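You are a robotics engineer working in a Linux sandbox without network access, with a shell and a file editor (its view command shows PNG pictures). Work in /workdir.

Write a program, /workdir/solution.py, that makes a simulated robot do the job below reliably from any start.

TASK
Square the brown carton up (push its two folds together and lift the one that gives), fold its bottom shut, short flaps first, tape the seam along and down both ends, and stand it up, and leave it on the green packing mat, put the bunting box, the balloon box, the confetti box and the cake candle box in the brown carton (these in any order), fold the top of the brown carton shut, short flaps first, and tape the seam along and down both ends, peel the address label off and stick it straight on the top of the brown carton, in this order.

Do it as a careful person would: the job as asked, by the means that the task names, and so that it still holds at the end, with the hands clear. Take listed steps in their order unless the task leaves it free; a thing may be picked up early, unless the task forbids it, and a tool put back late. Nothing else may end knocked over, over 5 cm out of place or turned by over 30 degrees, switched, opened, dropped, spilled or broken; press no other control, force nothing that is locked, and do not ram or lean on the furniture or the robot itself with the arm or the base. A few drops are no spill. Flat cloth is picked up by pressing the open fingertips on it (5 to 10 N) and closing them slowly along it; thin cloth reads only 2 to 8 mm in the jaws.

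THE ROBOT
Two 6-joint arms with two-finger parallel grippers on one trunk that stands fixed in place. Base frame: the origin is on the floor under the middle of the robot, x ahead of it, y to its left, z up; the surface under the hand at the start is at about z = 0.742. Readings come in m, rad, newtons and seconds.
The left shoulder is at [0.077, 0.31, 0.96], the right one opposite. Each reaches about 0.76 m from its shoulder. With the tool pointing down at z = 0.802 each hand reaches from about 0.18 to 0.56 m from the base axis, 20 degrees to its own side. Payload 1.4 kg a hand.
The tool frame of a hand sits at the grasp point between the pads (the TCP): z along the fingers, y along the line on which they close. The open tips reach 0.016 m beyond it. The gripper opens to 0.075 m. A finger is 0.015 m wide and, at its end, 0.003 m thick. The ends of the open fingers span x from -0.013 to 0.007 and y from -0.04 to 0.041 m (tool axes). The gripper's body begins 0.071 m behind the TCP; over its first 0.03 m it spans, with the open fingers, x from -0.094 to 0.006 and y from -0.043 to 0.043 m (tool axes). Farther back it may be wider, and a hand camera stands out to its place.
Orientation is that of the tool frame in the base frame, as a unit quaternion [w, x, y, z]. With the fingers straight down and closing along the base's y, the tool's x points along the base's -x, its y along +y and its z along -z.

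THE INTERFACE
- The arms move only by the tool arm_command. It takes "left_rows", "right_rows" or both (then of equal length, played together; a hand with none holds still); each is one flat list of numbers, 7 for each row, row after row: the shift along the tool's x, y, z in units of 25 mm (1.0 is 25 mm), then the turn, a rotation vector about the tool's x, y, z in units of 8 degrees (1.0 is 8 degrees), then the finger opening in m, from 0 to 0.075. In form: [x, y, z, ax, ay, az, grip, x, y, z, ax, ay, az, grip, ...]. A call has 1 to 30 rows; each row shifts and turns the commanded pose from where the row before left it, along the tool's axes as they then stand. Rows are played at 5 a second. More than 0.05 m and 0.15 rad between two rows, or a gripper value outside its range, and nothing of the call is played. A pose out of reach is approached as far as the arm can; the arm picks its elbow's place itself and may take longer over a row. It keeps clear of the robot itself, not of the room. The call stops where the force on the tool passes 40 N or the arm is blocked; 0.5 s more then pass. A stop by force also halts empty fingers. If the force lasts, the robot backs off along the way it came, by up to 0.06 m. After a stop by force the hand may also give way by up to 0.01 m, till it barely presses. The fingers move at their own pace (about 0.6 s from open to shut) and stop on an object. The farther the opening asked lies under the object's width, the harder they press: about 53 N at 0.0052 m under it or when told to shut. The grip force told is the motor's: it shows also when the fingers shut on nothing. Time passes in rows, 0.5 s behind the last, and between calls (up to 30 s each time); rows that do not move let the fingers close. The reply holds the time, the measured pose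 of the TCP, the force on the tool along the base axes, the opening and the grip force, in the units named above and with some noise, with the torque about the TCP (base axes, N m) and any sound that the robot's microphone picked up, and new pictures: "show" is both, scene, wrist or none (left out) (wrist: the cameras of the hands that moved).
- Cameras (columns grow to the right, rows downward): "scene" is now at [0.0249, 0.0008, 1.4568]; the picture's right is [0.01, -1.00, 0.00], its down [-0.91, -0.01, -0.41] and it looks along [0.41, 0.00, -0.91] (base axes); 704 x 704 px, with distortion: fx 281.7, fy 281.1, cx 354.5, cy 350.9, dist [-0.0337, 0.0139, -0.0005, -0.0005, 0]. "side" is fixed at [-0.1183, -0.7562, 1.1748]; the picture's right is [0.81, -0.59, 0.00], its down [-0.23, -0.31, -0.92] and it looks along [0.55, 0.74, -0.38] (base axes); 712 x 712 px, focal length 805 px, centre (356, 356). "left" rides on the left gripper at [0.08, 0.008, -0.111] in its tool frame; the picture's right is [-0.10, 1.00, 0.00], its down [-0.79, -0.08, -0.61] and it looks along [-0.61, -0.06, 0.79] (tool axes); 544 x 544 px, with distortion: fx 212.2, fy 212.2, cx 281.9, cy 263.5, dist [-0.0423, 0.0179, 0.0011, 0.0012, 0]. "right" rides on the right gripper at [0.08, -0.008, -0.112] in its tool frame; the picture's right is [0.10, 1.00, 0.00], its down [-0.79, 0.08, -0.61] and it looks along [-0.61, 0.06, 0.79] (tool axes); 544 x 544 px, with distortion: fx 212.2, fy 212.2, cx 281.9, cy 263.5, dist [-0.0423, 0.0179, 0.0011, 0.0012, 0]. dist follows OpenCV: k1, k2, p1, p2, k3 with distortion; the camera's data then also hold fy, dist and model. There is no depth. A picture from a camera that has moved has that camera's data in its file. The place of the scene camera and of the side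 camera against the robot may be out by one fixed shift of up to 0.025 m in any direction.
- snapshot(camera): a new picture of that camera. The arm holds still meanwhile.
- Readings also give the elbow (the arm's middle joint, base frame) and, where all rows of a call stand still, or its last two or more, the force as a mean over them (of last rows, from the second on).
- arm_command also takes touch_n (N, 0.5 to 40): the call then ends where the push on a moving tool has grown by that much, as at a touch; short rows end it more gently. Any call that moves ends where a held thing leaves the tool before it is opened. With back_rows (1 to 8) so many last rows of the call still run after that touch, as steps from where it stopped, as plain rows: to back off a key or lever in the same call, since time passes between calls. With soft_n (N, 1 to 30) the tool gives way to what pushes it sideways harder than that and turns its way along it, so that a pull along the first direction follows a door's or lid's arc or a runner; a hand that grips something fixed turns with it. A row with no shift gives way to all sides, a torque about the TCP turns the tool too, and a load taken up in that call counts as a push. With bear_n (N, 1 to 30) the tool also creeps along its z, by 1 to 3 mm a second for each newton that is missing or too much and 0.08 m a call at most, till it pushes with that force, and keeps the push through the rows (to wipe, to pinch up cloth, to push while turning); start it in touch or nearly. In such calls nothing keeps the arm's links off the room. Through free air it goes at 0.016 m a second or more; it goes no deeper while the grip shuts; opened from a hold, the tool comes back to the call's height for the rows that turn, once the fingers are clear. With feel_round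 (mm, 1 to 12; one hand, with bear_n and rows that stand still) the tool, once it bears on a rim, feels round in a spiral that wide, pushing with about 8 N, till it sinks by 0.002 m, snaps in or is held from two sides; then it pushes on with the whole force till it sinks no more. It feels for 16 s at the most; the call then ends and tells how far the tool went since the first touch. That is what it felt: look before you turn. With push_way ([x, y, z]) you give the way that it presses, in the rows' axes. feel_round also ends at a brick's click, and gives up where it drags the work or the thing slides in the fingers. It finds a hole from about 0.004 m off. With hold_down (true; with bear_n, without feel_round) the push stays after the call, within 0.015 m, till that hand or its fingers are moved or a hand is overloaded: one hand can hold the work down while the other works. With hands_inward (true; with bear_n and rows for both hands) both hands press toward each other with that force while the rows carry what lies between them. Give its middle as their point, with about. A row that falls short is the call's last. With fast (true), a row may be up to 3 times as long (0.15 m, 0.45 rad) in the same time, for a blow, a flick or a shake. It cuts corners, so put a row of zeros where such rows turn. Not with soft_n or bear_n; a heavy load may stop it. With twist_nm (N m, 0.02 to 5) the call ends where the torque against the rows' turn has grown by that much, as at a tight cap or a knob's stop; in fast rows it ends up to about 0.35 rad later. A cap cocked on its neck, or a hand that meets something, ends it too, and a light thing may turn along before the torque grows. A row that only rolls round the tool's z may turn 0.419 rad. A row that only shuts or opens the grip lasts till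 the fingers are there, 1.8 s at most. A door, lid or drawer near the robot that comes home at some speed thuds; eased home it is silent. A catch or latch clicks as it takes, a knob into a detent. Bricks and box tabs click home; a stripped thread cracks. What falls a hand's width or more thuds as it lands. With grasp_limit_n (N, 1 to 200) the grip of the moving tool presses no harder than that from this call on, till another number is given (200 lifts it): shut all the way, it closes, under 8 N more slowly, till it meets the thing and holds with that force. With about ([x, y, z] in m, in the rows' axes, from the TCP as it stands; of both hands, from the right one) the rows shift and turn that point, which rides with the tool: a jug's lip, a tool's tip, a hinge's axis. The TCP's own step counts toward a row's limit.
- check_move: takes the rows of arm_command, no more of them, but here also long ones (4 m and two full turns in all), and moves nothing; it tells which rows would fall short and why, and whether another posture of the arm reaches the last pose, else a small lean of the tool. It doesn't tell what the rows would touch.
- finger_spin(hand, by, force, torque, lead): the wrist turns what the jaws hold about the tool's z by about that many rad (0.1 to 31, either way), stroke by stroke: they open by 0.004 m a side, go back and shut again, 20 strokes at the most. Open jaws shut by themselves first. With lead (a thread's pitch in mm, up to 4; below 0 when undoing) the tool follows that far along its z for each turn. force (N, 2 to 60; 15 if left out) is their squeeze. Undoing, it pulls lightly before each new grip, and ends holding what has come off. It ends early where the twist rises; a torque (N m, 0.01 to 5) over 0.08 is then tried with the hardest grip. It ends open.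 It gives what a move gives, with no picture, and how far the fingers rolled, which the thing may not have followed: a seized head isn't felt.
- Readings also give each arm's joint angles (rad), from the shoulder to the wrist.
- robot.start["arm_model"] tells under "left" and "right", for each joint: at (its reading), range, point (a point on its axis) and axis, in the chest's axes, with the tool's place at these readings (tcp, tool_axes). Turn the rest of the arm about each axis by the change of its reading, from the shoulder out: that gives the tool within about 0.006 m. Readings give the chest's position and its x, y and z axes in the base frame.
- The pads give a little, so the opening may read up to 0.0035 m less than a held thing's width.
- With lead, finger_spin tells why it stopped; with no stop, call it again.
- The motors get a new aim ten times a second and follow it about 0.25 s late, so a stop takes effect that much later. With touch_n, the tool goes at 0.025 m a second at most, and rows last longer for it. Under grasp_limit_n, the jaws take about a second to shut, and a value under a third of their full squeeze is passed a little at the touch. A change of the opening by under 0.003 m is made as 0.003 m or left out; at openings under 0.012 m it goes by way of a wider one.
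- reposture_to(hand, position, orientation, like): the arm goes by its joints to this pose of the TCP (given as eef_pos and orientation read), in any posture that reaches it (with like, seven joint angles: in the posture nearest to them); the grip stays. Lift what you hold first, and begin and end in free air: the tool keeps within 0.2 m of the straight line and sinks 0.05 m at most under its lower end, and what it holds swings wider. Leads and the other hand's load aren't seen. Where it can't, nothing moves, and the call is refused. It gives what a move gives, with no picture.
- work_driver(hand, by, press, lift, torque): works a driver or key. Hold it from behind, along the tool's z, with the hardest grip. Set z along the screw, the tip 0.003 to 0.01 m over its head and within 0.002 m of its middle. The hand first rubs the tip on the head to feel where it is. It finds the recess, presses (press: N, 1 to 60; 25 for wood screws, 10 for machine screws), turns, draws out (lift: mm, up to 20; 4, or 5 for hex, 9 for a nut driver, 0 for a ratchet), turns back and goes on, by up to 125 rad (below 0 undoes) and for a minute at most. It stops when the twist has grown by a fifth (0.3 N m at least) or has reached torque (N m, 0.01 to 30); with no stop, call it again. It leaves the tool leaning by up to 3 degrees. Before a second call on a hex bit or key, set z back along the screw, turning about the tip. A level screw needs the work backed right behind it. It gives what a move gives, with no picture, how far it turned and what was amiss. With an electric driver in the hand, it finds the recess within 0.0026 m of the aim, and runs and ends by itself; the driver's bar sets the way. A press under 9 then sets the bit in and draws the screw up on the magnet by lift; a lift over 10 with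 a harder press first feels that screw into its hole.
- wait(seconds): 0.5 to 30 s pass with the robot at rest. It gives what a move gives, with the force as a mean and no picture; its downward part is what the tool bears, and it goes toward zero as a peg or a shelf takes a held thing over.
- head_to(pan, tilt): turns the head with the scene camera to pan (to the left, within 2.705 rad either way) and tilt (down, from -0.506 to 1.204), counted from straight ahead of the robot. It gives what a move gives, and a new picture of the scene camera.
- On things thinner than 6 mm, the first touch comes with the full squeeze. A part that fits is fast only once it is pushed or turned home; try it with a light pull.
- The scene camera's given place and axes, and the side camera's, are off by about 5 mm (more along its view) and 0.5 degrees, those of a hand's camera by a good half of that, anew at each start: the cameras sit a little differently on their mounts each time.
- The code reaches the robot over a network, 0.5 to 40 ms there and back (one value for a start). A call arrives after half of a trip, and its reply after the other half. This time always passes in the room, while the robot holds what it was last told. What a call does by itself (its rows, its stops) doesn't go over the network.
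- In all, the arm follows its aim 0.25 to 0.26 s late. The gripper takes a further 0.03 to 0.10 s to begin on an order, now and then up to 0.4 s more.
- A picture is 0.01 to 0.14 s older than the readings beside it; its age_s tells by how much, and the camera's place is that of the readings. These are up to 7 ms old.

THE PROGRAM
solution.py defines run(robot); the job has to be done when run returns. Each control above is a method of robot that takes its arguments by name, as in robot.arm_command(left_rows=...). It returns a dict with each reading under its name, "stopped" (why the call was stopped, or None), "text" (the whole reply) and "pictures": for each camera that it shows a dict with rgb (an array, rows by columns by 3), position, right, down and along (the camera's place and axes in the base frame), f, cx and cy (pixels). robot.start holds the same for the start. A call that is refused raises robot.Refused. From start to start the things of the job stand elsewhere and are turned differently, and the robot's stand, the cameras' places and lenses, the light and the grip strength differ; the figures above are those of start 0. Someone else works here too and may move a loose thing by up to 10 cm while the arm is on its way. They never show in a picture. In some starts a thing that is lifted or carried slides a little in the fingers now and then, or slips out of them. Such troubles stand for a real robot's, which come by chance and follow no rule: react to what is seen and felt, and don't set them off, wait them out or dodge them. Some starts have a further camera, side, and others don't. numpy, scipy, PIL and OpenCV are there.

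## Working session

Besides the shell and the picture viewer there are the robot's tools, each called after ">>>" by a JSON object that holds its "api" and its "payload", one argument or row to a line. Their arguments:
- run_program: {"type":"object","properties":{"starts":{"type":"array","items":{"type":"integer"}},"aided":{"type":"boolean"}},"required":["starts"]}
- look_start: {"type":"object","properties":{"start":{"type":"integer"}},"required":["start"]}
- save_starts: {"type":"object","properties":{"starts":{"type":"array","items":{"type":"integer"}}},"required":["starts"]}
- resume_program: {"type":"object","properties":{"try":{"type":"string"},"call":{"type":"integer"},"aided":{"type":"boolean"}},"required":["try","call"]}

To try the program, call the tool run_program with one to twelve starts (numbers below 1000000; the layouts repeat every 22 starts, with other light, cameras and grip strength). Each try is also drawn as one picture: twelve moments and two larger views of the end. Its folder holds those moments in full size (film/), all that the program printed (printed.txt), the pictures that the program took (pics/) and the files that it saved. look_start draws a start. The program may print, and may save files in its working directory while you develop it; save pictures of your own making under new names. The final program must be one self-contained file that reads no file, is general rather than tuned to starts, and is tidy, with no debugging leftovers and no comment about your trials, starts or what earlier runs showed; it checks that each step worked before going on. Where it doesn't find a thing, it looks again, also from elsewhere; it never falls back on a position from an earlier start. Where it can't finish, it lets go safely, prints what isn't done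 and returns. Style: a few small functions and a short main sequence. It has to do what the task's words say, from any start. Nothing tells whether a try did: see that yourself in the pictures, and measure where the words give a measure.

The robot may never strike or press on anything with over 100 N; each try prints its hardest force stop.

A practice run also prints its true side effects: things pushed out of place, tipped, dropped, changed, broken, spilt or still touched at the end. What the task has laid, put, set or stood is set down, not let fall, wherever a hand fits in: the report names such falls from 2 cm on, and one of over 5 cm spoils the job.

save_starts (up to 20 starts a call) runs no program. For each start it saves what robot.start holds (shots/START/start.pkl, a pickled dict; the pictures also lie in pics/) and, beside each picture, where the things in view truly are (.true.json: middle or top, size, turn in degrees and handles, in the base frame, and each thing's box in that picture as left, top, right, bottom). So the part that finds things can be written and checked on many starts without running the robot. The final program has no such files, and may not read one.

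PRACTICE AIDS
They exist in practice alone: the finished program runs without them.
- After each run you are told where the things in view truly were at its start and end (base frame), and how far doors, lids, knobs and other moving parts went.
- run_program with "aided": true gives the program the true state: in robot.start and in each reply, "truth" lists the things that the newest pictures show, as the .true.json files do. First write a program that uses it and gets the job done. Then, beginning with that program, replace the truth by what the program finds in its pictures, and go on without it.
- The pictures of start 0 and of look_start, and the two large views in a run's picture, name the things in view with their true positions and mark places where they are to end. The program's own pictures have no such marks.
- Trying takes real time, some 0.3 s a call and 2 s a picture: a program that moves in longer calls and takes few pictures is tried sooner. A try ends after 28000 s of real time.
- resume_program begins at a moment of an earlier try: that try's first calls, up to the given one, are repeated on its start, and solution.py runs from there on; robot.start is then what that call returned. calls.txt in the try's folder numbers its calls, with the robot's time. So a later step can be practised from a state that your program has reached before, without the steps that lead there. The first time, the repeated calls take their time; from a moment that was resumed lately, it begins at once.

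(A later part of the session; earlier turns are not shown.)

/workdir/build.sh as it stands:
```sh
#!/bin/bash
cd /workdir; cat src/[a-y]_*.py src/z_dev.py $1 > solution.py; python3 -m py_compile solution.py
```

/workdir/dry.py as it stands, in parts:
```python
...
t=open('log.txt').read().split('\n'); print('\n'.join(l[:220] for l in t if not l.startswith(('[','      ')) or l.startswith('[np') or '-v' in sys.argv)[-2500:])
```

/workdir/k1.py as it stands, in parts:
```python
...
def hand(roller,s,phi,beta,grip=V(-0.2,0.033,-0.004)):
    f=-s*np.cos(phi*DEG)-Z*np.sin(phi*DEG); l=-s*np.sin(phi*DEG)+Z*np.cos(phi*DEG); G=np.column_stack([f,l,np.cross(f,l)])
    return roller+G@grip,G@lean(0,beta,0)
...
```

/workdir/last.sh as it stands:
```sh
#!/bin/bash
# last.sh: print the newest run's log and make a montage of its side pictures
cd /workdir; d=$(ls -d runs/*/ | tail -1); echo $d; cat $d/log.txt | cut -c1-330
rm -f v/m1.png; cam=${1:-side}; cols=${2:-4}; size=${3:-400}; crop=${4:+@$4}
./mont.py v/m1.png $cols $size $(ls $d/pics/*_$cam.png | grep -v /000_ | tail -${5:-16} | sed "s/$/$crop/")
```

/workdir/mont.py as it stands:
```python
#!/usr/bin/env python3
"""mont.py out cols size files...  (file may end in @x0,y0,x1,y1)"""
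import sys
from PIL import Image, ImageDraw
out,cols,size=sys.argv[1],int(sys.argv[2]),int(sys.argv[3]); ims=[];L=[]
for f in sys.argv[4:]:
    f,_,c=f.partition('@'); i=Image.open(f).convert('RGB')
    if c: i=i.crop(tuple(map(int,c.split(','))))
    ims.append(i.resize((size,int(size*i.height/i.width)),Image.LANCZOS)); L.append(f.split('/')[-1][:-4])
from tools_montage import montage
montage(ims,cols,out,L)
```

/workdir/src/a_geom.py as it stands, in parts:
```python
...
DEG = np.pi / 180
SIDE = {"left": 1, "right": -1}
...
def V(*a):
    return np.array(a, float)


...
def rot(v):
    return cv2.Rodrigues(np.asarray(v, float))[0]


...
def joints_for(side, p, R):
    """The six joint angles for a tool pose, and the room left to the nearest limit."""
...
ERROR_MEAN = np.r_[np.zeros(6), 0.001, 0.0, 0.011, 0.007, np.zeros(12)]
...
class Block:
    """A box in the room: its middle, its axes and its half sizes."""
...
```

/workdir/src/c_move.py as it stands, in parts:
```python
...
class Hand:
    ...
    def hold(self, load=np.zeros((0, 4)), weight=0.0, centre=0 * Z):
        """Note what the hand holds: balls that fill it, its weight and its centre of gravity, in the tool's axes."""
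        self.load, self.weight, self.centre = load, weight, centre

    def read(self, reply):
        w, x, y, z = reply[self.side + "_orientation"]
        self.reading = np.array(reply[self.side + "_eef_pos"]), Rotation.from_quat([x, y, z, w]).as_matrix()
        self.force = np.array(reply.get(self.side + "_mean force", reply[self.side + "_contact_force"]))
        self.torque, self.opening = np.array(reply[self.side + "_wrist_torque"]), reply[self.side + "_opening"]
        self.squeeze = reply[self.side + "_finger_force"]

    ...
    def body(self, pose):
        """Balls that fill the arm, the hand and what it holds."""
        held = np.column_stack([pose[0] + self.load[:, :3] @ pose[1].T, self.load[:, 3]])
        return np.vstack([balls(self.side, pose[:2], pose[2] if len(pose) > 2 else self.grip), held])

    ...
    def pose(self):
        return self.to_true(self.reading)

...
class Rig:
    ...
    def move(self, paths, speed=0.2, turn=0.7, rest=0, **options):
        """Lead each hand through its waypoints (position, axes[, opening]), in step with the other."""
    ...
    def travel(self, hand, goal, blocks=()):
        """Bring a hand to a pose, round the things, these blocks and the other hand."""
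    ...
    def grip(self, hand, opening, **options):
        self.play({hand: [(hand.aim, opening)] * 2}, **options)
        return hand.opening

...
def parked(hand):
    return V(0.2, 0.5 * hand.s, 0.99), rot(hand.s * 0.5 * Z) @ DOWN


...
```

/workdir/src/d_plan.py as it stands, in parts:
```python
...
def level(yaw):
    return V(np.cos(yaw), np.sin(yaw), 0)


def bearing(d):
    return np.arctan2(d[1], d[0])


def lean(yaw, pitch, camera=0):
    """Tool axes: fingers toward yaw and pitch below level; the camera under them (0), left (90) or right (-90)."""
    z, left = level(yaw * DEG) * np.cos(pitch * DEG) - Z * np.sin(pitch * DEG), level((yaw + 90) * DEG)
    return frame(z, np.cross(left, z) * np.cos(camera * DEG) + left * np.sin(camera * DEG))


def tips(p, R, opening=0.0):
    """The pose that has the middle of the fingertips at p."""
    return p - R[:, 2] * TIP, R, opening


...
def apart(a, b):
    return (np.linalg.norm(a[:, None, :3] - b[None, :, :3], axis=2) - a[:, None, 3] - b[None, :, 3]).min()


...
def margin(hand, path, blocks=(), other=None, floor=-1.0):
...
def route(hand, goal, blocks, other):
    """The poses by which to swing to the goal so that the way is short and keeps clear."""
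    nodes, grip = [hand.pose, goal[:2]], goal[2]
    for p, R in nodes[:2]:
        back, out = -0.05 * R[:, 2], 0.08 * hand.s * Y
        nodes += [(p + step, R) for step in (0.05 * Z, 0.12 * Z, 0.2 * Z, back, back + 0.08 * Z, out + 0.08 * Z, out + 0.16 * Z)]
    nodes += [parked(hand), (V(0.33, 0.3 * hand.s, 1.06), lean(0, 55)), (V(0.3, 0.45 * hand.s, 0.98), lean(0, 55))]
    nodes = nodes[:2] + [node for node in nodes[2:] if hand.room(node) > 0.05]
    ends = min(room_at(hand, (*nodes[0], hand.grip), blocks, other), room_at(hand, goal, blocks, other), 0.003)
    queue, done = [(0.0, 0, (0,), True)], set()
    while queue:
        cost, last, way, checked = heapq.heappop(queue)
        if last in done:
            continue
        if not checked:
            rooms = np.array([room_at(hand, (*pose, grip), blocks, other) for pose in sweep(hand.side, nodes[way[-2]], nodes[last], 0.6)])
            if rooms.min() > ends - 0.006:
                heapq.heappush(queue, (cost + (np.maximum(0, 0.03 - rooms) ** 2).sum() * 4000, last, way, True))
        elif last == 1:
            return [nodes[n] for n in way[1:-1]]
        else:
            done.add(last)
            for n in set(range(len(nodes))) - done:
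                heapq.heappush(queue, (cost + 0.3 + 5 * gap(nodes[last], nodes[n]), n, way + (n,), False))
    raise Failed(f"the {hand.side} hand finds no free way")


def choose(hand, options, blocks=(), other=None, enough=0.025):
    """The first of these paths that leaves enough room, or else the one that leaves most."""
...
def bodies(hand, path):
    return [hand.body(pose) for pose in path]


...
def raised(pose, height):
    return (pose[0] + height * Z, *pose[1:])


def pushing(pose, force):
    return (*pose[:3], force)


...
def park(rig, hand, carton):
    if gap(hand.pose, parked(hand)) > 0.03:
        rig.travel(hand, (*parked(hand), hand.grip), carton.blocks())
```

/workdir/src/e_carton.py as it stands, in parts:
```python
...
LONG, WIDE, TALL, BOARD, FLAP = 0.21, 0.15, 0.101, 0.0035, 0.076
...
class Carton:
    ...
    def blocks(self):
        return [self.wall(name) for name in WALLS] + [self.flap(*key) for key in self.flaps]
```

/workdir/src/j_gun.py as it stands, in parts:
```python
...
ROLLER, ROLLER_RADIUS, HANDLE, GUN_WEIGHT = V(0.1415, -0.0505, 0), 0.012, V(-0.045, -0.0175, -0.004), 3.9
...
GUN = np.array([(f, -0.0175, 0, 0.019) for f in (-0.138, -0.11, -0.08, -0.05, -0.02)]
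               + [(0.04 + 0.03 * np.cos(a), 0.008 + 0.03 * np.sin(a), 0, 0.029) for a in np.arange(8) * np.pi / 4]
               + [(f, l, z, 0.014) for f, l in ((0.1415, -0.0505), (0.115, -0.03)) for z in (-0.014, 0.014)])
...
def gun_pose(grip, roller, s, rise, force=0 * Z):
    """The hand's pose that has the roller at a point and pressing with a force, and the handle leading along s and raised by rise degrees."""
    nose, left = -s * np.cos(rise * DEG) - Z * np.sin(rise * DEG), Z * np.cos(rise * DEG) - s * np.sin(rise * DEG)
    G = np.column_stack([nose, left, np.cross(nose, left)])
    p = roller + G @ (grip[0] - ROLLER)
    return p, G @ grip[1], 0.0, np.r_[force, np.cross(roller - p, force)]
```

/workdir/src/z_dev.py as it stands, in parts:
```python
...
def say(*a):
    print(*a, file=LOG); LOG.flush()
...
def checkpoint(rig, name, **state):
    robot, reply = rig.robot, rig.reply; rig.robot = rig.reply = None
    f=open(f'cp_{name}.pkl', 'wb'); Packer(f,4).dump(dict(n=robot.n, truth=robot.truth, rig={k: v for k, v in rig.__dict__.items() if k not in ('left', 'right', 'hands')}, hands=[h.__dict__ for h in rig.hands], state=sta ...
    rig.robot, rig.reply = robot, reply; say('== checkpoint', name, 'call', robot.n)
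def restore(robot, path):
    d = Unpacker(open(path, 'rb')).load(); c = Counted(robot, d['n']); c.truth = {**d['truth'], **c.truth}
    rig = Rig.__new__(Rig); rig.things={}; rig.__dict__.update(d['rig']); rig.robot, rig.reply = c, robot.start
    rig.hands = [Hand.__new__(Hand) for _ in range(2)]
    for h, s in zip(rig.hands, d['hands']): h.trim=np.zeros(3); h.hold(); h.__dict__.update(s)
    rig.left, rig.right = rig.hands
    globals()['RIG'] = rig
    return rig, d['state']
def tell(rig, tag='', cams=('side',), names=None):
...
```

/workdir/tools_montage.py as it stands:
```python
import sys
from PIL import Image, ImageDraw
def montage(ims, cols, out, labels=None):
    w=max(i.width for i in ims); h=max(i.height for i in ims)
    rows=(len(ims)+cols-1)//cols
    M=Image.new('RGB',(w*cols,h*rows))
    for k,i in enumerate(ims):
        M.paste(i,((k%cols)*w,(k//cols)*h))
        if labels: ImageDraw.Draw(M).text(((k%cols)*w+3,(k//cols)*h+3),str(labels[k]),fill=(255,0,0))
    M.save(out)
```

```bash
cd /workdir && cat runs/051*/log.txt | cut -c1-320; ./mont.py v/m1.png 4 380 $(ls runs/051*/pics/*_scene.png | tail -4 | sed 's/$/@320,190,560,430/') $(ls runs/051*/pics/*_right.png | tail -4)
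```

```text
edge [ 0.494 -0.154  0.92 ]
   [215] text: heard: rip
[217] press L [0.442 0.042 0.931] [ 0.  1. 15.] R [ 0.515 -0.214  1.056] [ 1. -6. -3.] C [0.391, -0.059, 0.873] y-75.0 t90 bB=90 fB=90 lB=90 lwall=87 rB=90
      roller [ 0.496 -0.157  0.876] rise 81 miss [-0.002 -0.004 -0.001] tq [-0.79 -0.13  0.01] 0.0218 []
   [218] text: heard: rip
[220] up L [0.442 0.042 0.932] [ 0.  1. 15.] R [ 0.511 -0.195  1.108] [-1. -4. -4.] C [0.389, -0.053, 0.878] y-75.0 t90 bB=90 fB=90 lB=90 lwall=87 rB=90
      roller [ 0.493 -0.147  0.926] rise 85 miss [-0.002 -0.005 -0.002] tq [-0.6  -0.11  0.02] 0.0218 []
[223] corner L [0.44  0.043 0.929] [-0. -1. 12.] R [ 0.482 -0.114  1.085] [-0. -2. -5.] C [0.392, -0.065, 0.868] y-75.0 t90 bB=90 fB=90 lB=90 lwall=87 rB=90
      roller [ 0.47  -0.171  0.905] rise 63 miss [-0.002 -0.001 -0.001] tq [-0.06 -0.06  0.04] 0.0218 []
[226] top L [0.443 0.042 0.932] [-1.  2. 16.] R [ 0.465 -0.044  1.086] [ 2. -8. -0.] C [0.39, -0.051, 0.879] y-75.0 t90 bB=90 fB=90 fT=2 lB=90 lwall=87 rB=90
      roller [ 0.466 -0.149  0.928] rise 46 miss [-0.001 -0.003 -0.001] tq [-1.06 -0.36  0.14] 0.0218 []
== checkpoint top call 226
```

View /workdir/v/m1.png

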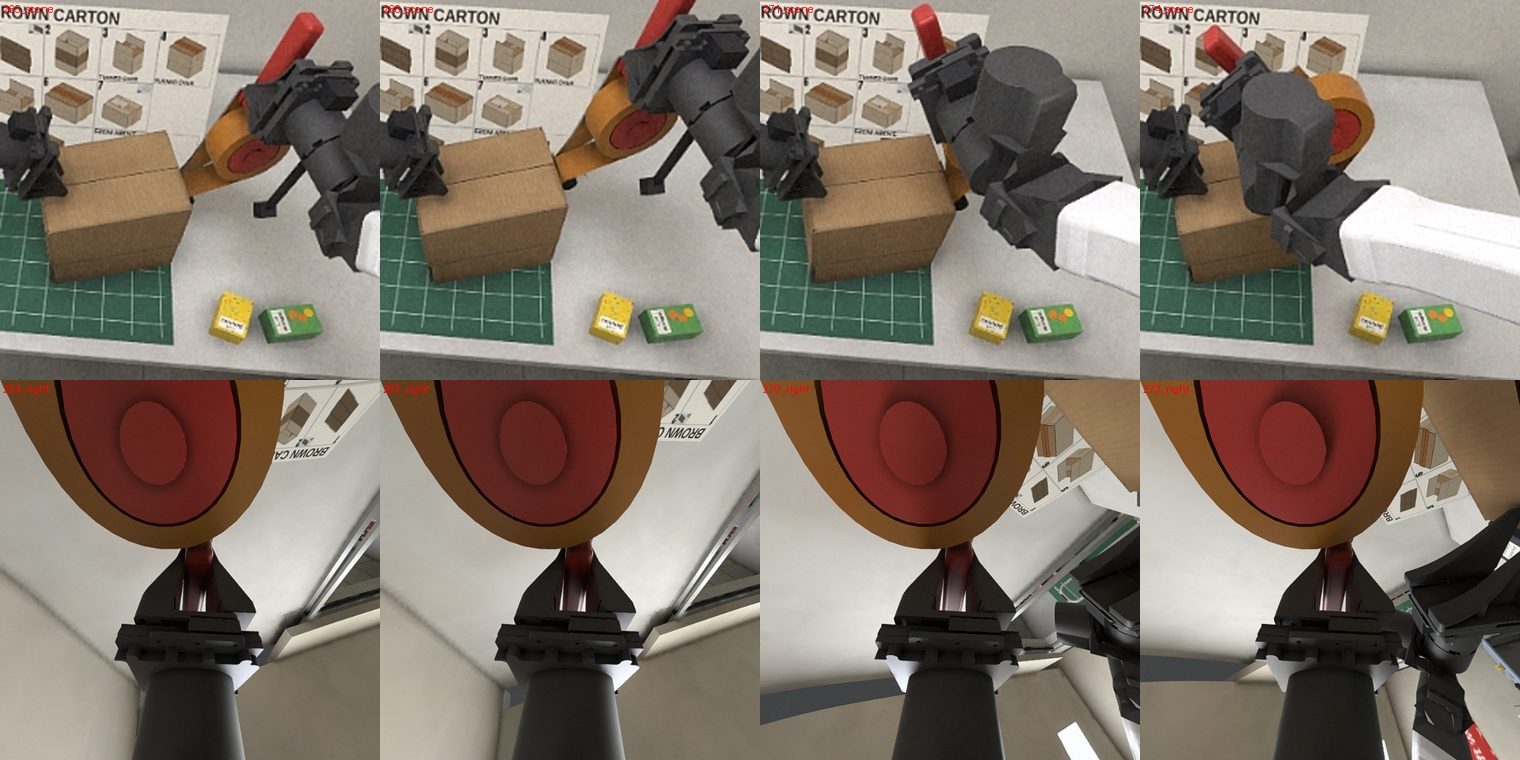

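```bash
cd /workdir && cat > e25.py <<'E'
def gun_seen(rig,grip,tag='',cams=('side',)):
    tell(rig,tag,cams); t=rig.robot.now.get('red tape gun'); R=rig.right
    G=R.pose[1]@grip[1].T; c=R.pose[0]-G@grip[0]; d=c+G@ROLLER-TOPC
    say('      roller s %.3f across %.3f z %.3f'%(d@S,d@np.cross(S,Z),d[2]),'rise %.0f'%(np.arcsin(-G[2,0])/DEG),'miss',t and V(*t['centre'])-c,'tq',R.torque)
def experiment(robot):
    global TOPC,S
    rig,st=restore(robot,'/workdir/runs/050_start7/cp_gun.pkl'); L,R=rig.hands; c=st['c']; grip=st['grip']
    S=s=c.seam; TOPC=top=c.middle+(TALL/2+BOARD/2)*Z; e=LONG/2+BOARD; r=ROLLER_RADIUS; F=4
    g=lambda a,z,rise,fs=0,fz=0: gun_pose(grip,top+a*s+z*Z,s,rise,fs*s-fz*Z)
    RL=lean(bearing(s)/DEG-180,30); hold=lambda a,f,z=0: pushing(tips(top+a*s+(0.004+z)*Z,RL,0.034),-f*Z)
    rig.move({L:[hold(0.08,9),hold(0.0,9),hold(0.0,20)]},speed=0.06,rest=1)
    rig.move({R:[g(-e-r,-0.055,95),g(-e-r,-0.055,95,F)]},speed=0.04,rest=2); gun_seen(rig,grip,'press')
    rig.move({R:[g(-e-r,0,90,F),g(-e-0.008,0.009,88,0.7*F,1.5),g(-e+0.008,r,84,1,3),g(-e+0.03,r,75,0,F)]},speed=0.04,rest=1); gun_seen(rig,grip,'corner')
    rig.move({R:[g(-0.04,r,70,0,F),g(0.0,r,70,0,F+2)],L:[hold(0.05,9),hold(0.095,9)]},speed=0.04,rest=1); gun_seen(rig,grip,'half')
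    rig.move({L:[hold(0.1,0,0.005),hold(0.2,0,0.0)]},speed=0.1); gun_seen(rig,grip,'let go'); 
    rig.travel(L,(V(0.25,0.56,1.0),parked(L)[1],0.034),c.blocks())
    rig.move({R:[g(e-0.005,r,40,0,F+1)]},speed=0.04,rest=1); gun_seen(rig,grip,'end')
    checkpoint(rig,'end',c=c,grip=grip)
    rig.move({R:[g(e+0.008,0.009,37,-1,2.5),g(e+r,0,35,-1.5,1.5),g(e+r,-0.06,35,-1.5,1.5)]},speed=0.04,rest=1); gun_seen(rig,grip,'down')
    for ph in (45,55,62):
        rig.move({R:[g(e+r+max(0,ph-49)*0.0004,-0.063,ph,-1.5,1.5)]},speed=0.04,turn=0.3,rest=1); gun_seen(rig,grip,'tip %d'%ph)
    rig.move({R:[g(e+r+0.015,-0.08,62)]},speed=0.04,rest=1); gun_seen(rig,grip,'pull')
    rig.move({R:[g(e+r+0.05,-0.06,55)]},speed=0.04,rest=1); gun_seen(rig,grip,'away',('side','scene'))
E
./build.sh e25.py && ./dry.py
```

```text
== checkpoint end call 226
```

>>> {"api": "resume_program", "payload": {
  "try": "050_start7",
  "call": 214,
  "aided": true
}}

```text
start 7: the program ran to its end; ended at 361 s after 25 calls; force stops 0; side effects: post gun is still touched; picture: runs/052_start7/film.png
truly, at the start (base frame, m): brown carton middle [0.454, 0.11, 0.744], turned -88.0 degrees; green packing mat top [0.435, 0.05, 0.742], turned -90.0 degrees; bunting box middle [0.458, 0.515, 0.755], turned 44.0 degrees; brown carton inside top [0.41, 0.109, 0.82], turned -88.0 degrees; balloon box middle [0.323, -0.36, 0.758], turned -169.0 degrees; confetti box middle [0.325, -0.263, 0.757], turned -109.0 degrees; cake candle box middle [0.379, 0.318, 0.751], turned 25.0 degrees; address label middle [0.562, 0.345, 0.816], turned -98.0 degrees; brown carton back bottom flap middle [0.37, -0.042, 0.753], turned to 0.0 degrees (shut 90.0, open 0.0); brown carton left bottom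 flap middle [0.369, 0.138, 0.75], turned to 0.0 degrees (shut 90.0, open 0.0); brown carton right bottom flap middle [0.374, -0.072, 0.746], turned to -0.0 degrees (shut 90.0, open 0.0); brown carton front bottom flap middle [0.366, 0.107, 0.744], turned to 0.0 degrees (shut 90.0, open 0.0); brown carton left wall middle [0.454, 0.14, 0.75], turned to 2.0 degrees (shut 90.0, open 0.0); brown carton back wall middle [0.459, -0.04, 0.753], turned to 178.0 degrees (shut 90.0, open 0.0); brown carton left top flap middle [0.539, 0.142, 0.75], turned to 0.0 degrees (shut 90.0, open 0.0); label feeder middle [0.588, 0.341, 0.777], turned -98.0 degrees
truly, at the end (base frame, m): brown carton middle [0.396, -0.081, 0.868], turned -75.0 degrees; green packing mat top [0.435, 0.05, 0.742], turned -90.0 degrees; bunting box middle [0.458, 0.515, 0.755], turned 44.0 degrees; brown carton inside top [0.47, -0.061, 0.913], turned -75.0 degrees; balloon box middle [0.323, -0.36, 0.758], turned -169.0 degrees; confetti box middle [0.325, -0.263, 0.757], turned -109.0 degrees; cake candle box middle [0.379, 0.318, 0.751], turned 25.0 degrees; address label middle [0.562, 0.345, 0.816], turned -98.0 degrees; red tape gun middle [0.414, 0.155, 1.009], turned -76.0 degrees; brown carton left wall middle [0.442, 0.039, 0.868], turned to 87.4 degrees (shut 90.0, open 0.0); brown carton left bottom flap middle [0.451, 0.002, 0.915], turned to 90.0 degrees (shut 90.0, open 0.0); brown carton front bottom flap middle [0.432, -0.071, 0.919], turned to 90.3 degrees (shut 90.0, open 0.0); brown carton back bottom flap middle [0.509, -0.057, 0.919], turned to 90.3 degrees (shut 90.0, open 0.0); brown carton left top flap middle [0.442, 0.039, 0.784], turned to -0.0 degrees (shut 90.0, open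 0.0); brown carton back wall middle [0.545, -0.047, 0.868], turned to 92.6 degrees (shut 90.0, open 0.0); label feeder middle [0.588, 0.341, 0.777], turned -98.0 degrees
truly, parts that move: brown carton back bottom flap turns from 90 (shut) to 0 (open) degrees: 0 at the start, 0 to 90.3 on the way, 90.3 at the end; brown carton left bottom flap turns from 90 (shut) to 0 (open) degrees: 0 at the start, 0 to 90 on the way, 90 at the end; brown carton right bottom flap turns from 90 (shut) to 0 (open) degrees: -0 at the start, -0 to 90 on the way, 90 at the end; brown carton front bottom flap turns from 90 (shut) to 0 (open) degrees: 0 at the start, 0 to 90.3 on the way, 90.3 at the end; brown carton left wall turns from 90 (shut) to 0 (open) degrees: 2 at the start, 2 to 87.4 on the way, 87.4 at the end; brown carton back wall turns from 90 (shut) to 0 (open) degrees: 178 at the start, 92.6 to 178 on the way, 92.6 at the end; brown carton left top flap turns from 90 (shut) to 0 (open) degrees: 0 at the start, 0 to 0 on the way, -0 at the end; brown carton right wall turns from 90 (shut) to 0 (open) degrees: 87.4 at the start, 87.4 to 87.4 on the way, 87.4 at the end
```

```bash
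cd /workdir && sed -i "s/ bB=90 fB=90 lB=90//" runs/052*/log.txt; ./last.sh side 4 380 100,110,540,550 12
```

```text
runs/052_start7/
[217] press L [ 0.459 -0.032  0.923] [ 1. -0. 22.] R [ 0.514 -0.212  1.052] [ 1. -3. -4.] C [0.392, -0.065, 0.868] y-75.0 t90 lwall=87 rB=90 rwall=87
      roller s -0.119 across 0.001 z -0.051 rise 85 miss [-0.002 -0.004 -0.001] tq [-0.55 -0.16 -0.01]
   [218] text: heard: rip, rip
[219] corner L [ 0.459 -0.032  0.923] [ 1. -1. 20.] R [ 0.487 -0.11   1.121] [-0. -1. -0.] C [0.392, -0.065, 0.868] y-75.0 t90 lwall=87 rB=90 rwall=87
      roller s -0.080 across -0.001 z 0.012 rise 75 miss [-0.002 -0.     0.   ] tq [ 0.04 -0.04  0.02]
   [220] text: heard: rip, rip
[221] half L [0.44  0.055 0.931] [-0. -1.  9.] R [ 0.465 -0.019  1.118] [-0. -2.  1.] C [0.392, -0.065, 0.868] y-75.0 t90 lwall=87 rB=90
      roller s -0.005 across -0.001 z 0.011 rise 70 miss [-0.001 -0.     0.001] tq [-0.06 -0.09 -0.01]
[223] let go L [0.415 0.158 0.931] [ 2. -1. -0.] R [ 0.465 -0.019  1.118] [-1. -2.  1.] C [0.392, -0.065, 0.868] y-75.0 t90 lwall=87 rB=90
      roller s -0.005 across -0.001 z 0.011 rise 69 miss [-0.001 -0.     0.001] tq [-0.06 -0.1  -0.01]
   [225] text: heard: rip, rip, rip
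[226] end L [0.249 0.559 0.999] [-1. -1.  1.] R [0.415 0.167 1.079] [-0. -2. -1.] C [0.393, -0.065, 0.868] y-75.0 t90 lwall=87 rB=90
      roller s 0.102 across 0.000 z 0.012 rise 40 miss [-0.001  0.    -0.001] tq [-0.27 -0.04  0.03]
== checkpoint end call 226
[228] down L [0.249 0.559 0.999] [-2. -0. -0.] R [0.408 0.194 0.995] [ 0. -1. -3.] C [0.393, -0.067, 0.868] y-75.0 t90 lwall=87
      roller s 0.118 across -0.002 z -0.061 rise 36 miss [-0.002  0.001 -0.002] tq [ 0.34  0.06 -0.03]
[230] tip 45 L [0.249 0.559 0.999] [ 0. -0. -0.] R [0.415 0.169 1.008] [ 0.  1. -4.] C [0.393, -0.07, 0.868] y-74.0 t90 lwall=87 rB=90
      roller s 0.114 across -0.003 z -0.066 rise 44 miss [-0.003  0.003 -0.002] tq [0.32 0.04 0.  ]
[232] tip 55 L [0.249 0.559 0.999] [-1. -1. -0.] R [0.422 0.145 1.025] [-0.  2. -4.] C [0.394, -0.075, 0.868] y-75.0 t90 lwall=87 rB=90
      roller s 0.114 across -0.003 z -0.064 rise 53 miss [-0.003  0.003 -0.002] tq [ 0.27  0.05 -0.03]
[234] tip 62 L [0.249 0.559 0.999] [-0.  0. -0.] R [0.427 0.126 1.035] [ 0.  1. -4.] C [0.396, -0.081, 0.868] y-75.0 t90 lwall=87 rB=90
      roller s 0.115 across -0.002 z -0.063 rise 60 miss [-0.004  0.004 -0.002] tq [ 0.22  0.03 -0.02]
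[236] pull L [0.249 0.559 0.999] [ 0. -1. -0.] R [0.423 0.139 1.026] [ 0. -1. -4.] C [0.396, -0.081, 0.868] y-75.0 t90 lwall=87 rB=90
      roller s 0.136 across 0.002 z -0.075 rise 62 miss [-0.002  0.    -0.002] tq [0.23 0.02 0.01]
   [237] text: heard: snap
[239] away L [0.249 0.559 0.999] [ 0. -0.  0.] R [0.409 0.194 1.039] [ 0. -0. -3.] C [0.396, -0.081, 0.868] y-75.0 t90 lwall=87
      roller s 0.173 across 0.002 z -0.055 rise 56 miss [-0.001  0.    -0.002] tq [0.28 0.03 0.  ]
```

View /workdir/v/m1.png

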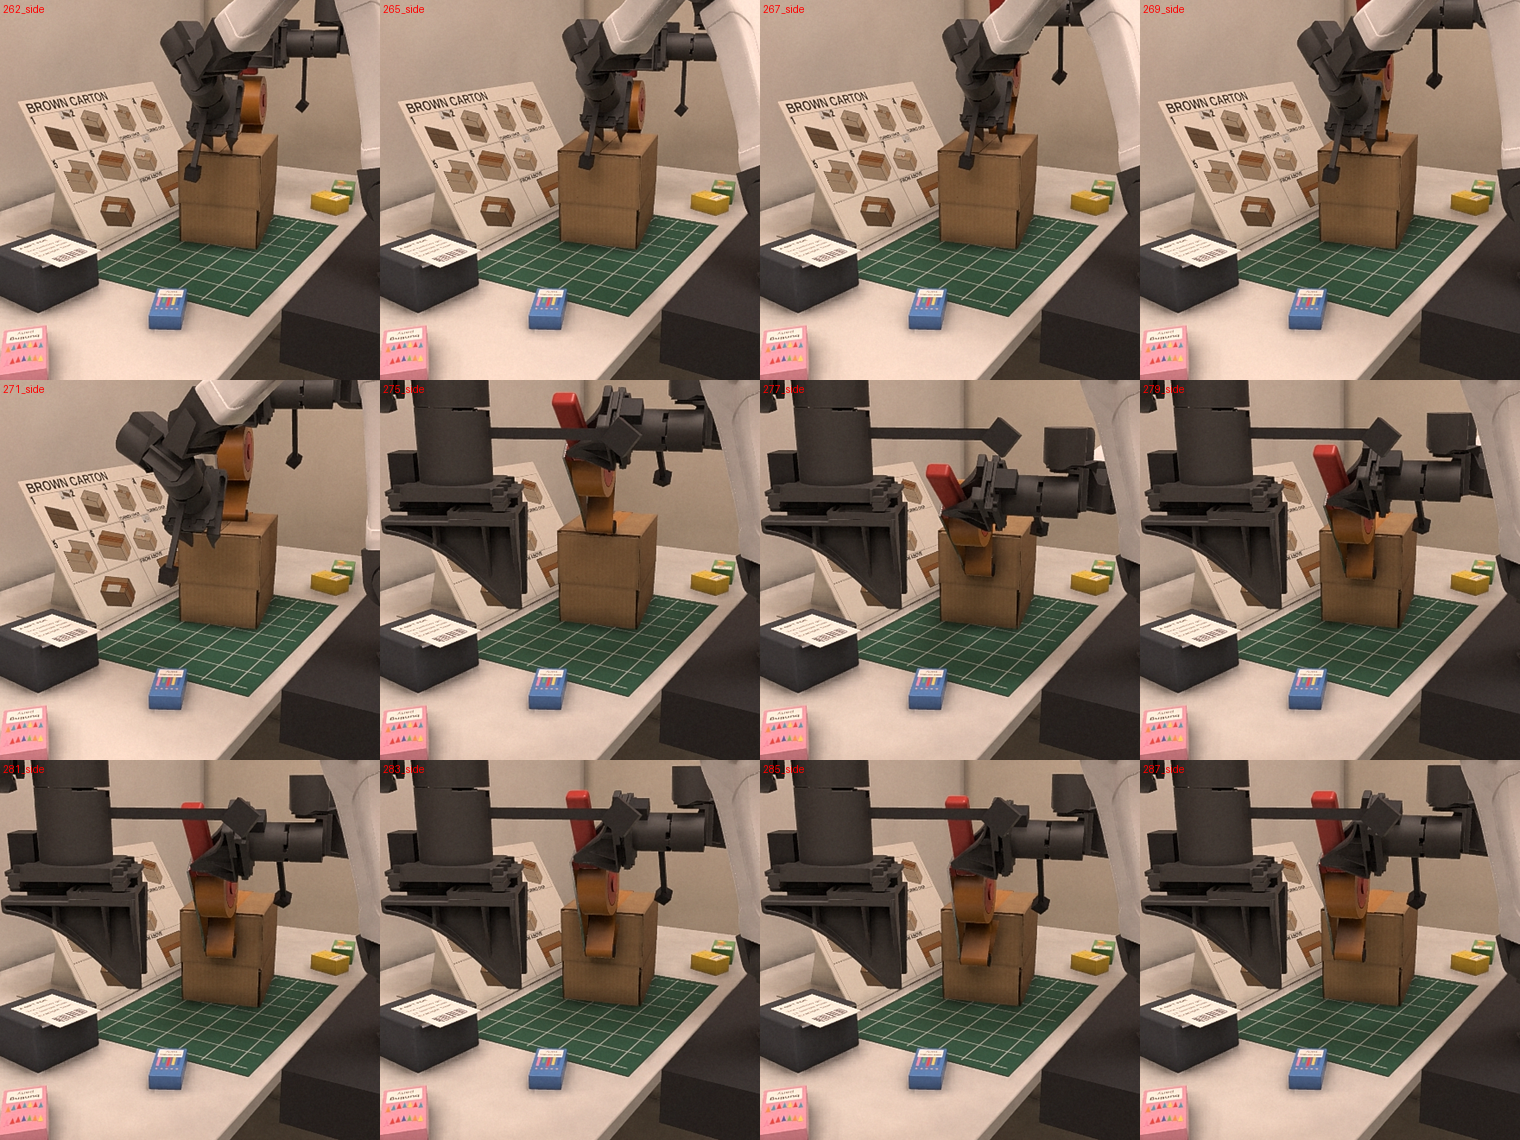

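```bash
cd /workdir && ls runs/052*/ runs/052*/film; ./mont.py v/m1.png 3 500 runs/052*/pics/283_side.png@270,230,470,430 runs/052*/pics/287_side.png@270,230,470,430 $(ls runs/052*/pics/*_scene.png | tail -1)@270,220,510,460
```

```text
runs/052_start7/:
calls.txt
cp_end.pkl
data.pkl
film
film.png
log.txt
pics
printed.txt
solution.py

runs/052_start7/film:
00_325s.png
01_325s.png
02_344s.png
03_344s.png
04_344s.png
05_344s.png
06_361s.png
07_361s.png
08_361s.png
09_361s.png
10_361s.png
11_361s.pngTraceback (most recent call last):
  File "/workdir/./mont.py", line 7, in <module>
    f,_,c=f.partition('@'); i=Image.open(f).convert('RGB')
                              ~~~~~~~~~~^^^
    fp = builtins.open(filename, "rb")
FileNotFoundError: [Errno 2] No such file or directory: 'runs/052*/pics/283_side.png'
```

View /workdir/v/m1.png

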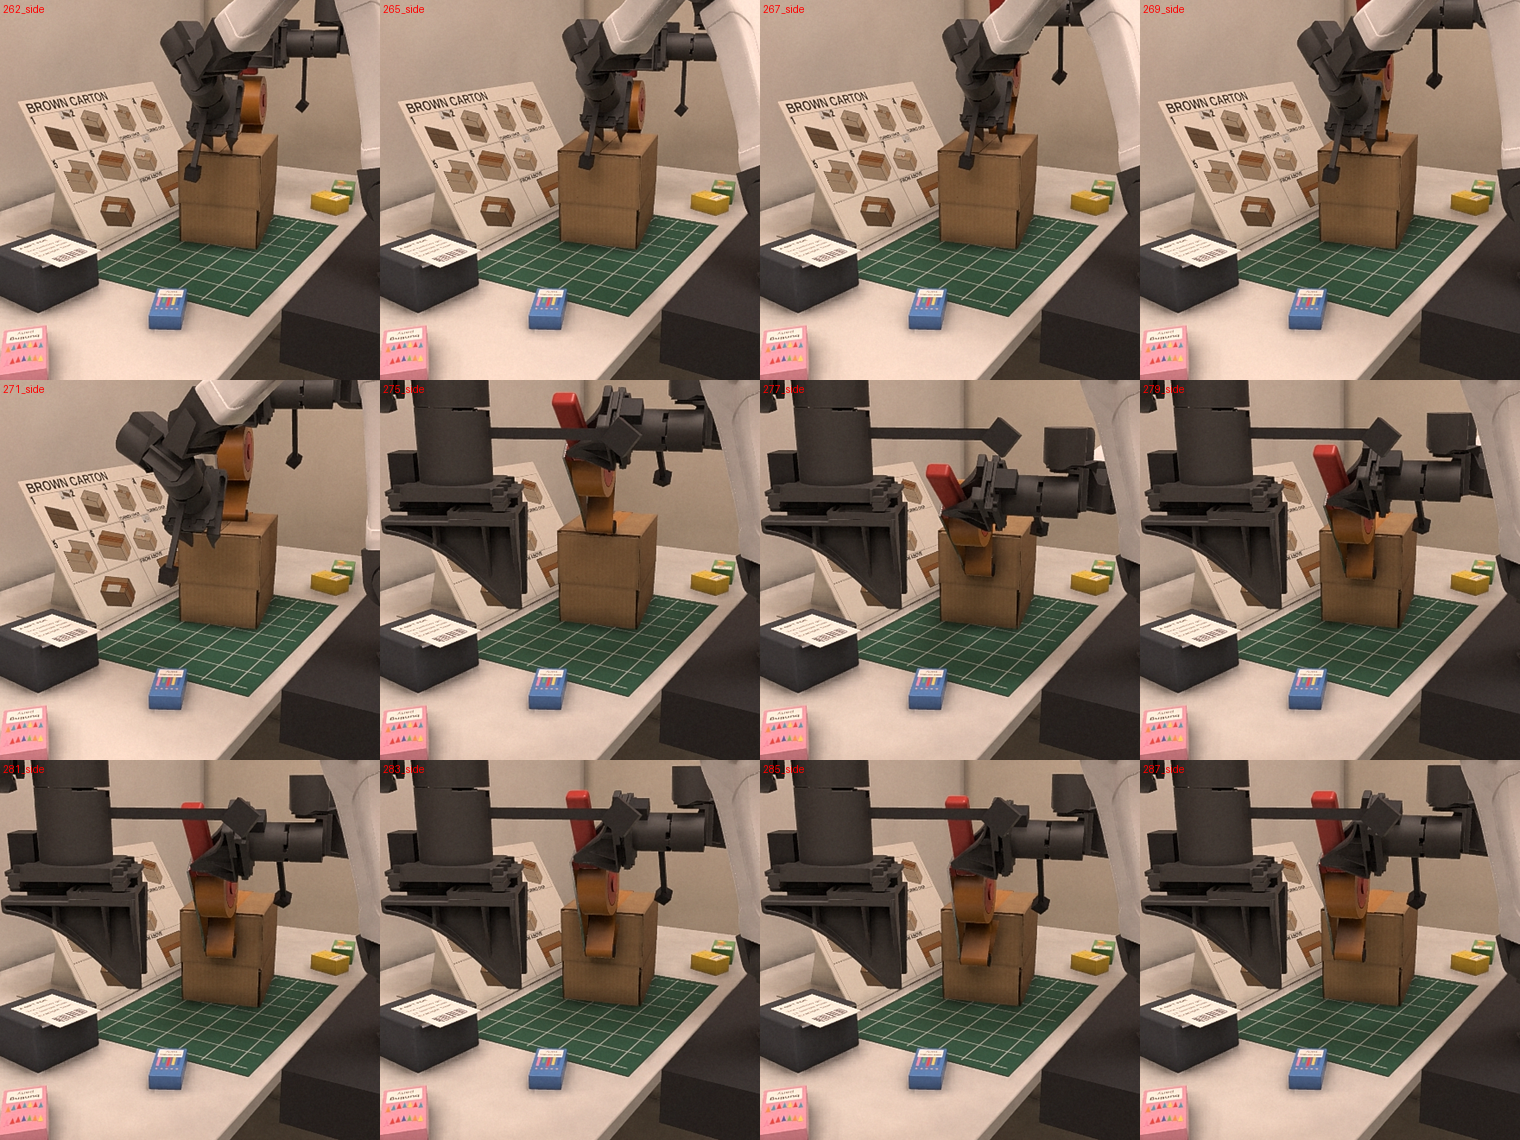

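```bash
cd /workdir && d=runs/052_start7/pics; ./mont.py v/m2.png 3 400 $d/283_side.png@270,230,470,430 $d/287_side.png@270,230,470,430 $(ls $d/*_scene.png | tail -1)@270,220,510,460
```

```text
(no output)
```

View /workdir/v/m2.png

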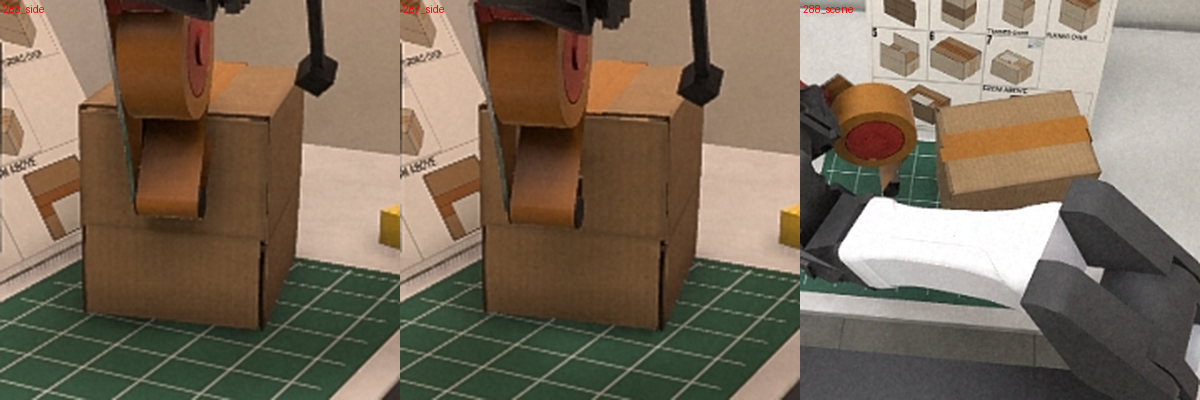

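```bash
cd /workdir && cat > lib.py <<'E'
import glob
exec(''.join(open(f).read() for f in sorted(glob.glob('/workdir/src/[a-y]_*.py'))))
np.set_printoptions(precision=3, suppress=True, linewidth=170)
def say(*a): pass
class H(Hand):
    def __init__(s,side): s.side,s.s,s.grip=side,SIDE[side],0.0; s.hold(); s.error=ERROR_MEAN*0; s.trim=np.zeros(3)
E
cat > k6.py <<'E'
from lib import *
L,R=H('left'),H('right'); K=lean(180,90); grip=(HANDLE,K); R.hold(np.column_stack([(GUN[:,:3]-HANDLE)@K,GUN[:,3]]))
e=LONG/2+BOARD; r=0.012
for cx,cy,psi in [(0.47,-0.05,105),(0.47,0,110),(0.47,-0.1,100),(0.51,-0.05,105),(0.47,0.03,120)]:
  for zt in (0.92,0.847):
    s=level(psi*DEG); top=V(cx,cy,zt); n=np.cross(s,Z); box=Block(top-0.05*Z,rot(psi*DEG*Z),V(e,0.078,0.05))
    for ph in (35,15):
        path=[gun_pose(grip,top+a*s+z*Z,s,ph)[:3] for a,z in ((e-0.03,r),(e+r,0),(e+r,-0.06),(e+r+0.04,-0.06))]
        mr=margin(R,path); B=np.vstack(bodies(R,path)); best=(-9,)
        for a,b,yaw,pitch,cam in product((-0.06,0,0.05,0.09),(-0.06,0,0.06),(-90,-60,-30,0),(40,55,70,85),(0,-60,60)):
            pose=tips(top+a*s+b*n+0.004*Z,lean(yaw,pitch,cam))
            if joints_for('left',*pose[:2])[1]<0.08: continue
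            m=apart(L.body(pose),B)
            if m>best[0]: best=(round(m,3),a,b,yaw,pitch,cam)
        print(cx,cy,psi,zt,ph,'R %.3f'%mr,best)
E
python3 k6.py
```

```text
0.47 -0.05 105 0.92 35 R 0.058 (np.float64(0.005), 0, -0.06, 0, 55, -60)
0.47 -0.05 105 0.92 15 R 0.017 (np.float64(0.04), 0, -0.06, -30, 55, 0)
0.47 -0.05 105 0.847 35 R 0.037 (np.float64(0.03), 0, -0.06, -30, 55, 0)
0.47 -0.05 105 0.847 15 R -0.001 (np.float64(0.057), -0.06, -0.06, -90, 55, 60)
0.47 0 110 0.92 35 R 0.033 (np.float64(0.007), -0.06, -0.06, -30, 40, 0)
0.47 0 110 0.92 15 R -1.044 (np.float64(0.045), -0.06, -0.06, -30, 40, 0)
0.47 0 110 0.847 35 R 0.037 (np.float64(0.033), 0, -0.06, 0, 55, 0)
0.47 0 110 0.847 15 R -1.094 (np.float64(0.072), -0.06, -0.06, -30, 55, 0)
0.47 -0.1 100 0.92 35 R 0.076 (np.float64(0.003), 0, -0.06, 0, 55, -60)
0.47 -0.1 100 0.92 15 R 0.040 (np.float64(0.033), -0.06, -0.06, -60, 40, 0)
0.47 -0.1 100 0.847 35 R 0.037 (np.float64(0.017), 0, -0.06, -30, 55, 0)
0.47 -0.1 100 0.847 15 R 0.023 (np.float64(0.04), -0.06, -0.06, -90, 55, 60)
0.51 -0.05 105 0.92 35 R 0.042 (np.float64(0.006), 0, -0.06, 0, 55, -60)
0.51 -0.05 105 0.92 15 R -0.983 (np.float64(0.04), 0, -0.06, -30, 55, 0)
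0.51 -0.05 105 0.847 35 R 0.037 (np.float64(0.028), 0, -0.06, -30, 55, 0)
0.51 -0.05 105 0.847 15 R -1.034 (np.float64(0.057), -0.06, -0.06, -30, 55, -60)
0.47 0.03 120 0.92 35 R 0.067 (np.float64(0.002), 0.09, 0.06, -90, 40, 0)
0.47 0.03 120 0.92 15 R 0.031 (np.float64(0.05), 0, -0.06, 0, 40, 0)
0.47 0.03 120 0.847 35 R 0.037 (np.float64(0.031), 0, -0.06, 0, 55, 0)
0.47 0.03 120 0.847 15 R -0.027 (np.float64(0.069), -0.06, 0, 0, 40, 0)
```

```bash
cd /workdir && python3 - <<'E'
s=open('src/d_plan.py').read()
s=s.replace("(V(0.3, 0.45 * hand.s, 0.98), lean(0, 55))]","(V(0.3, 0.45 * hand.s, 0.98), lean(0, 55)),\n              *[(V(x, y * hand.s, 1.2), lean(-20 * hand.s, 25)) for x, y in ((0.36, 0.42), (0.44, 0.08))]]")
open('src/d_plan.py','w').write(s)
s=open('e25.py').read()
open('e26.py','w').write(s[:s.index('def experiment')]+'''def experiment(robot):
    global TOPC,S
    rig,st=restore(robot,'/workdir/runs/052_start7/cp_end.pkl'); L,R=rig.hands; c=st['c']; grip=st['grip']
    S=s=c.seam; TOPC=top=c.middle+(TALL/2+BOARD/2)*Z; e=LONG/2+BOARD; r=ROLLER_RADIUS; F=4; n=np.cross(s,Z)
    g=lambda a,z,rise,fs=0,fz=0: gun_pose(grip,top+a*s+z*Z,s,rise,fs*s-fz*Z)
    path=[g(e-0.012,r,22,0,F),g(e+0.008,0.009,22,-2,3),g(e+r,0,22,-F,0),g(e+r,-0.06,22,-F,0),g(e+r+0.01,-0.06,22),g(e+r+0.03,-0.06,22),g(e+r+0.06,-0.06,22)]
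    rig.move({R:path[:1]},speed=0.04,rest=1)
    hold=choose(L,[[raised(p,0.04),p] for p in (tips(top+a*s-0.055*n+0.003*Z,lean(yaw,pitch)) for a in (0,-0.03) for pitch in (45,55) for yaw in (-30,-15,-45))],(),[np.vstack(bodies(R,path))])
    rig.travel(L,hold[0],c.blocks())
    rig.move({L:[hold[1],pushing(hold[1],-18*Z)]},speed=0.06,rest=1); gun_seen(rig,grip,'held')
    rig.move({R:path[1:4]},speed=0.04,rest=1); gun_seen(rig,grip,'down')
    checkpoint(rig,'down',c=c,grip=grip)
    for p in path[4:]: rig.move({R:[p]},speed=0.04,rest=1); gun_seen(rig,grip,'off')
    rig.move({L:hold[::-1]},speed=0.1)
    park(rig,L,c)
    rig.move({R:[g(e+0.06,0.06,40),g(0,0.08,60)]},speed=0.1);  gun_seen(rig,grip,'away')
    checkpoint(rig,'taped',c=c,grip=grip)
''')
E
./build.sh e26.py && ./dry.py
```

```text
   choose left 0.032 [ 0.612 -0.354 -0.707] [-0.612  0.354 -0.707] 
== checkpoint down call 232
== checkpoint taped call 242
```

>>> {"api": "resume_program", "payload": {
  "try": "052_start7",
  "call": 226,
  "aided": true
}}

```text
start 7: the program ran to its end; ended at 382 s after 16 calls; force stops 0; side effects: post gun is still touched; picture: runs/053_start7/film.png
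truly, at the start (base frame, m): brown carton middle [0.454, 0.11, 0.744], turned -88.0 degrees; green packing mat top [0.435, 0.05, 0.742], turned -90.0 degrees; bunting box middle [0.458, 0.515, 0.755], turned 44.0 degrees; brown carton inside top [0.41, 0.109, 0.82], turned -88.0 degrees; balloon box middle [0.323, -0.36, 0.758], turned -169.0 degrees; confetti box middle [0.325, -0.263, 0.757], turned -109.0 degrees; cake candle box middle [0.379, 0.318, 0.751], turned 25.0 degrees; address label middle [0.562, 0.345, 0.816], turned -98.0 degrees; brown carton back bottom flap middle [0.37, -0.042, 0.753], turned to 0.0 degrees (shut 90.0, open 0.0); brown carton left bottom flap middle [0.369, 0.138, 0.75], turned to 0.0 degrees (shut 90.0, open 0.0); brown carton right bottom flap middle [0.374, -0.072, 0.746], turned to -0.0 degrees (shut 90.0, open 0.0); brown carton front bottom flap middle [0.366, 0.107, 0.744], turned to 0.0 degrees (shut 90.0, open 0.0); brown carton left wall middle [0.454, 0.14, 0.75], turned to 2.0 degrees (shut 90.0, open 0.0); brown carton back wall middle [0.459, -0.04, 0.753], turned to 178.0 degrees (shut 90.0, open 0.0); brown carton left top flap middle [0.539, 0.142, 0.75], turned to 0.0 degrees (shut 90.0, open 0.0); label feeder middle [0.588, 0.341, 0.777], turned -98.0 degrees
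truly, at the end (base frame, m): brown carton middle [0.393, -0.065, 0.868], turned -75.0 degrees; green packing mat top [0.435, 0.05, 0.742], turned -90.0 degrees; bunting box middle [0.458, 0.515, 0.755], turned 44.0 degrees; brown carton inside top [0.467, -0.045, 0.913], turned -75.0 degrees; balloon box middle [0.323, -0.36, 0.758], turned -169.0 degrees; confetti box middle [0.325, -0.263, 0.757], turned -109.0 degrees; cake candle box middle [0.379, 0.318, 0.751], turned 25.0 degrees; address label middle [0.562, 0.345, 0.816], turned -98.0 degrees; red tape gun middle [0.46, -0.021, 1.153], turned -79.0 degrees; brown carton left bottom flap middle [0.449, 0.018, 0.915], turned to 90.0 degrees (shut 90.0, open 0.0); brown carton back bottom flap middle [0.506, -0.042, 0.919], turned to 90.3 degrees (shut 90.0, open 0.0); brown carton front bottom flap middle [0.43, -0.055, 0.919], turned to 90.3 degrees (shut 90.0, open 0.0); brown carton left wall middle [0.442, 0.055, 0.868], turned to 87.4 degrees (shut 90.0, open 0.0); brown carton back wall middle [0.543, -0.032, 0.868], turned to 92.6 degrees (shut 90.0, open 0.0); brown carton left top flap middle [0.442, 0.055, 0.784], turned to -0.0 degrees (shut 90.0, open 0.0); brown carton back top flap middle [0.543, -0.033, 0.78], turned to 1.1 degrees (shut 90.0, open 0.0)
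truly, parts that move: brown carton back bottom flap turns from 90 (shut) to 0 (open) degrees: 0 at the start, 0 to 90.3 on the way, 90.3 at the end; brown carton left bottom flap turns from 90 (shut) to 0 (open) degrees: 0 at the start, 0 to 90 on the way, 90 at the end; brown carton right bottom flap turns from 90 (shut) to 0 (open) degrees: -0 at the start, -0 to 90 on the way, 90 at the end; brown carton front bottom flap turns from 90 (shut) to 0 (open) degrees: 0 at the start, 0 to 90.3 on the way, 90.3 at the end; brown carton left wall turns from 90 (shut) to 0 (open) degrees: 2 at the start, 2 to 87.4 on the way, 87.4 at the end; brown carton back wall turns from 90 (shut) to 0 (open) degrees: 178 at the start, 92.6 to 178 on the way, 92.6 at the end; brown carton left top flap turns from 90 (shut) to 0 (open) degrees: 0 at the start, 0 to 0 on the way, -0 at the end; brown carton right wall turns from 90 (shut) to 0 (open) degrees: 87.4 at the start, 87.4 to 87.4 on the way, 87.4 at the end
```

```bash
cd /workdir && sed -i "s/ bB=90 fB=90 lB=90//" runs/053*/log.txt; ./last.sh side 3 380 100,60,590,550 6
```

```text
runs/053_start7/
   choose left 0.032 [ 0.612 -0.354 -0.707] [-0.612  0.354 -0.707] 
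[230] held L [ 0.403 -0.054  0.928] [-1. -0. 19.] R [0.406 0.2   1.036] [ 0. -1.  0.] C [0.393, -0.065, 0.868] y-75.0 t90 lwall=87 rB=90 rwall=87
      roller s 0.098 across 0.001 z 0.013 rise 23 miss [-0.002  0.    -0.001] tq [-0.33 -0.03  0.04]
   [231] text: heard: rip
[232] down L [ 0.403 -0.054  0.928] [-0.  0. 20.] R [0.404 0.211 0.977] [-0. -0.  6.] C [0.393, -0.065, 0.868] y-75.0 t90 lwall=87 rB=90 rwall=87
      roller s 0.085 across -0.008 z 0.006 rise 6 miss [-0.002  0.003  0.002] tq [-1.42 -0.35  0.16]
== checkpoint down call 232
[234] off L [ 0.403 -0.054  0.928] [-0. -0. 20.] R [0.399 0.226 0.981] [-1. -2.  5.] C [0.393, -0.065, 0.868] y-75.0 t90 lwall=87 rB=90 rwall=87
      roller s 0.103 across -0.005 z 0.003 rise 8 miss [-0.002 -0.001  0.002] tq [-1.59 -0.37 -0.04]
   [235] text: heard: rip
[236] off L [ 0.403 -0.054  0.928] [-0. -0. 21.] R [0.393 0.253 0.967] [-1. -2. -5.] C [0.393, -0.065, 0.868] y-75.0 t90 lwall=87 rB=90 rwall=87
      roller s 0.150 across 0.002 z -0.053 rise 22 miss [-0.003  0.001 -0.002] tq [0.29 0.02 0.01]
[238] off L [ 0.403 -0.054  0.928] [ 1. -0. 19.] R [0.385 0.281 0.967] [-0. -3. -4.] C [0.393, -0.065, 0.868] y-75.0 t90 lwall=87 rB=90 rwall=87
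      roller s 0.180 across 0.002 z -0.055 rise 22 miss [-0.002  0.    -0.002] tq [0.29 0.01 0.01]
   [241] text: heard: snap
[242] away L [0.2   0.5   0.987] [0. 1. 1.] R [0.457 0.014 1.185] [ 1.  2. -3.] C [0.393, -0.065, 0.868] y-75.0 t90 lwall=87 rB=90 rwall=87
      roller s 0.001 across 0.004 z 0.085 rise 61 miss [-0.003  0.002 -0.001] tq [ 0.18 -0.01 -0.03]
== checkpoint taped call 242
```

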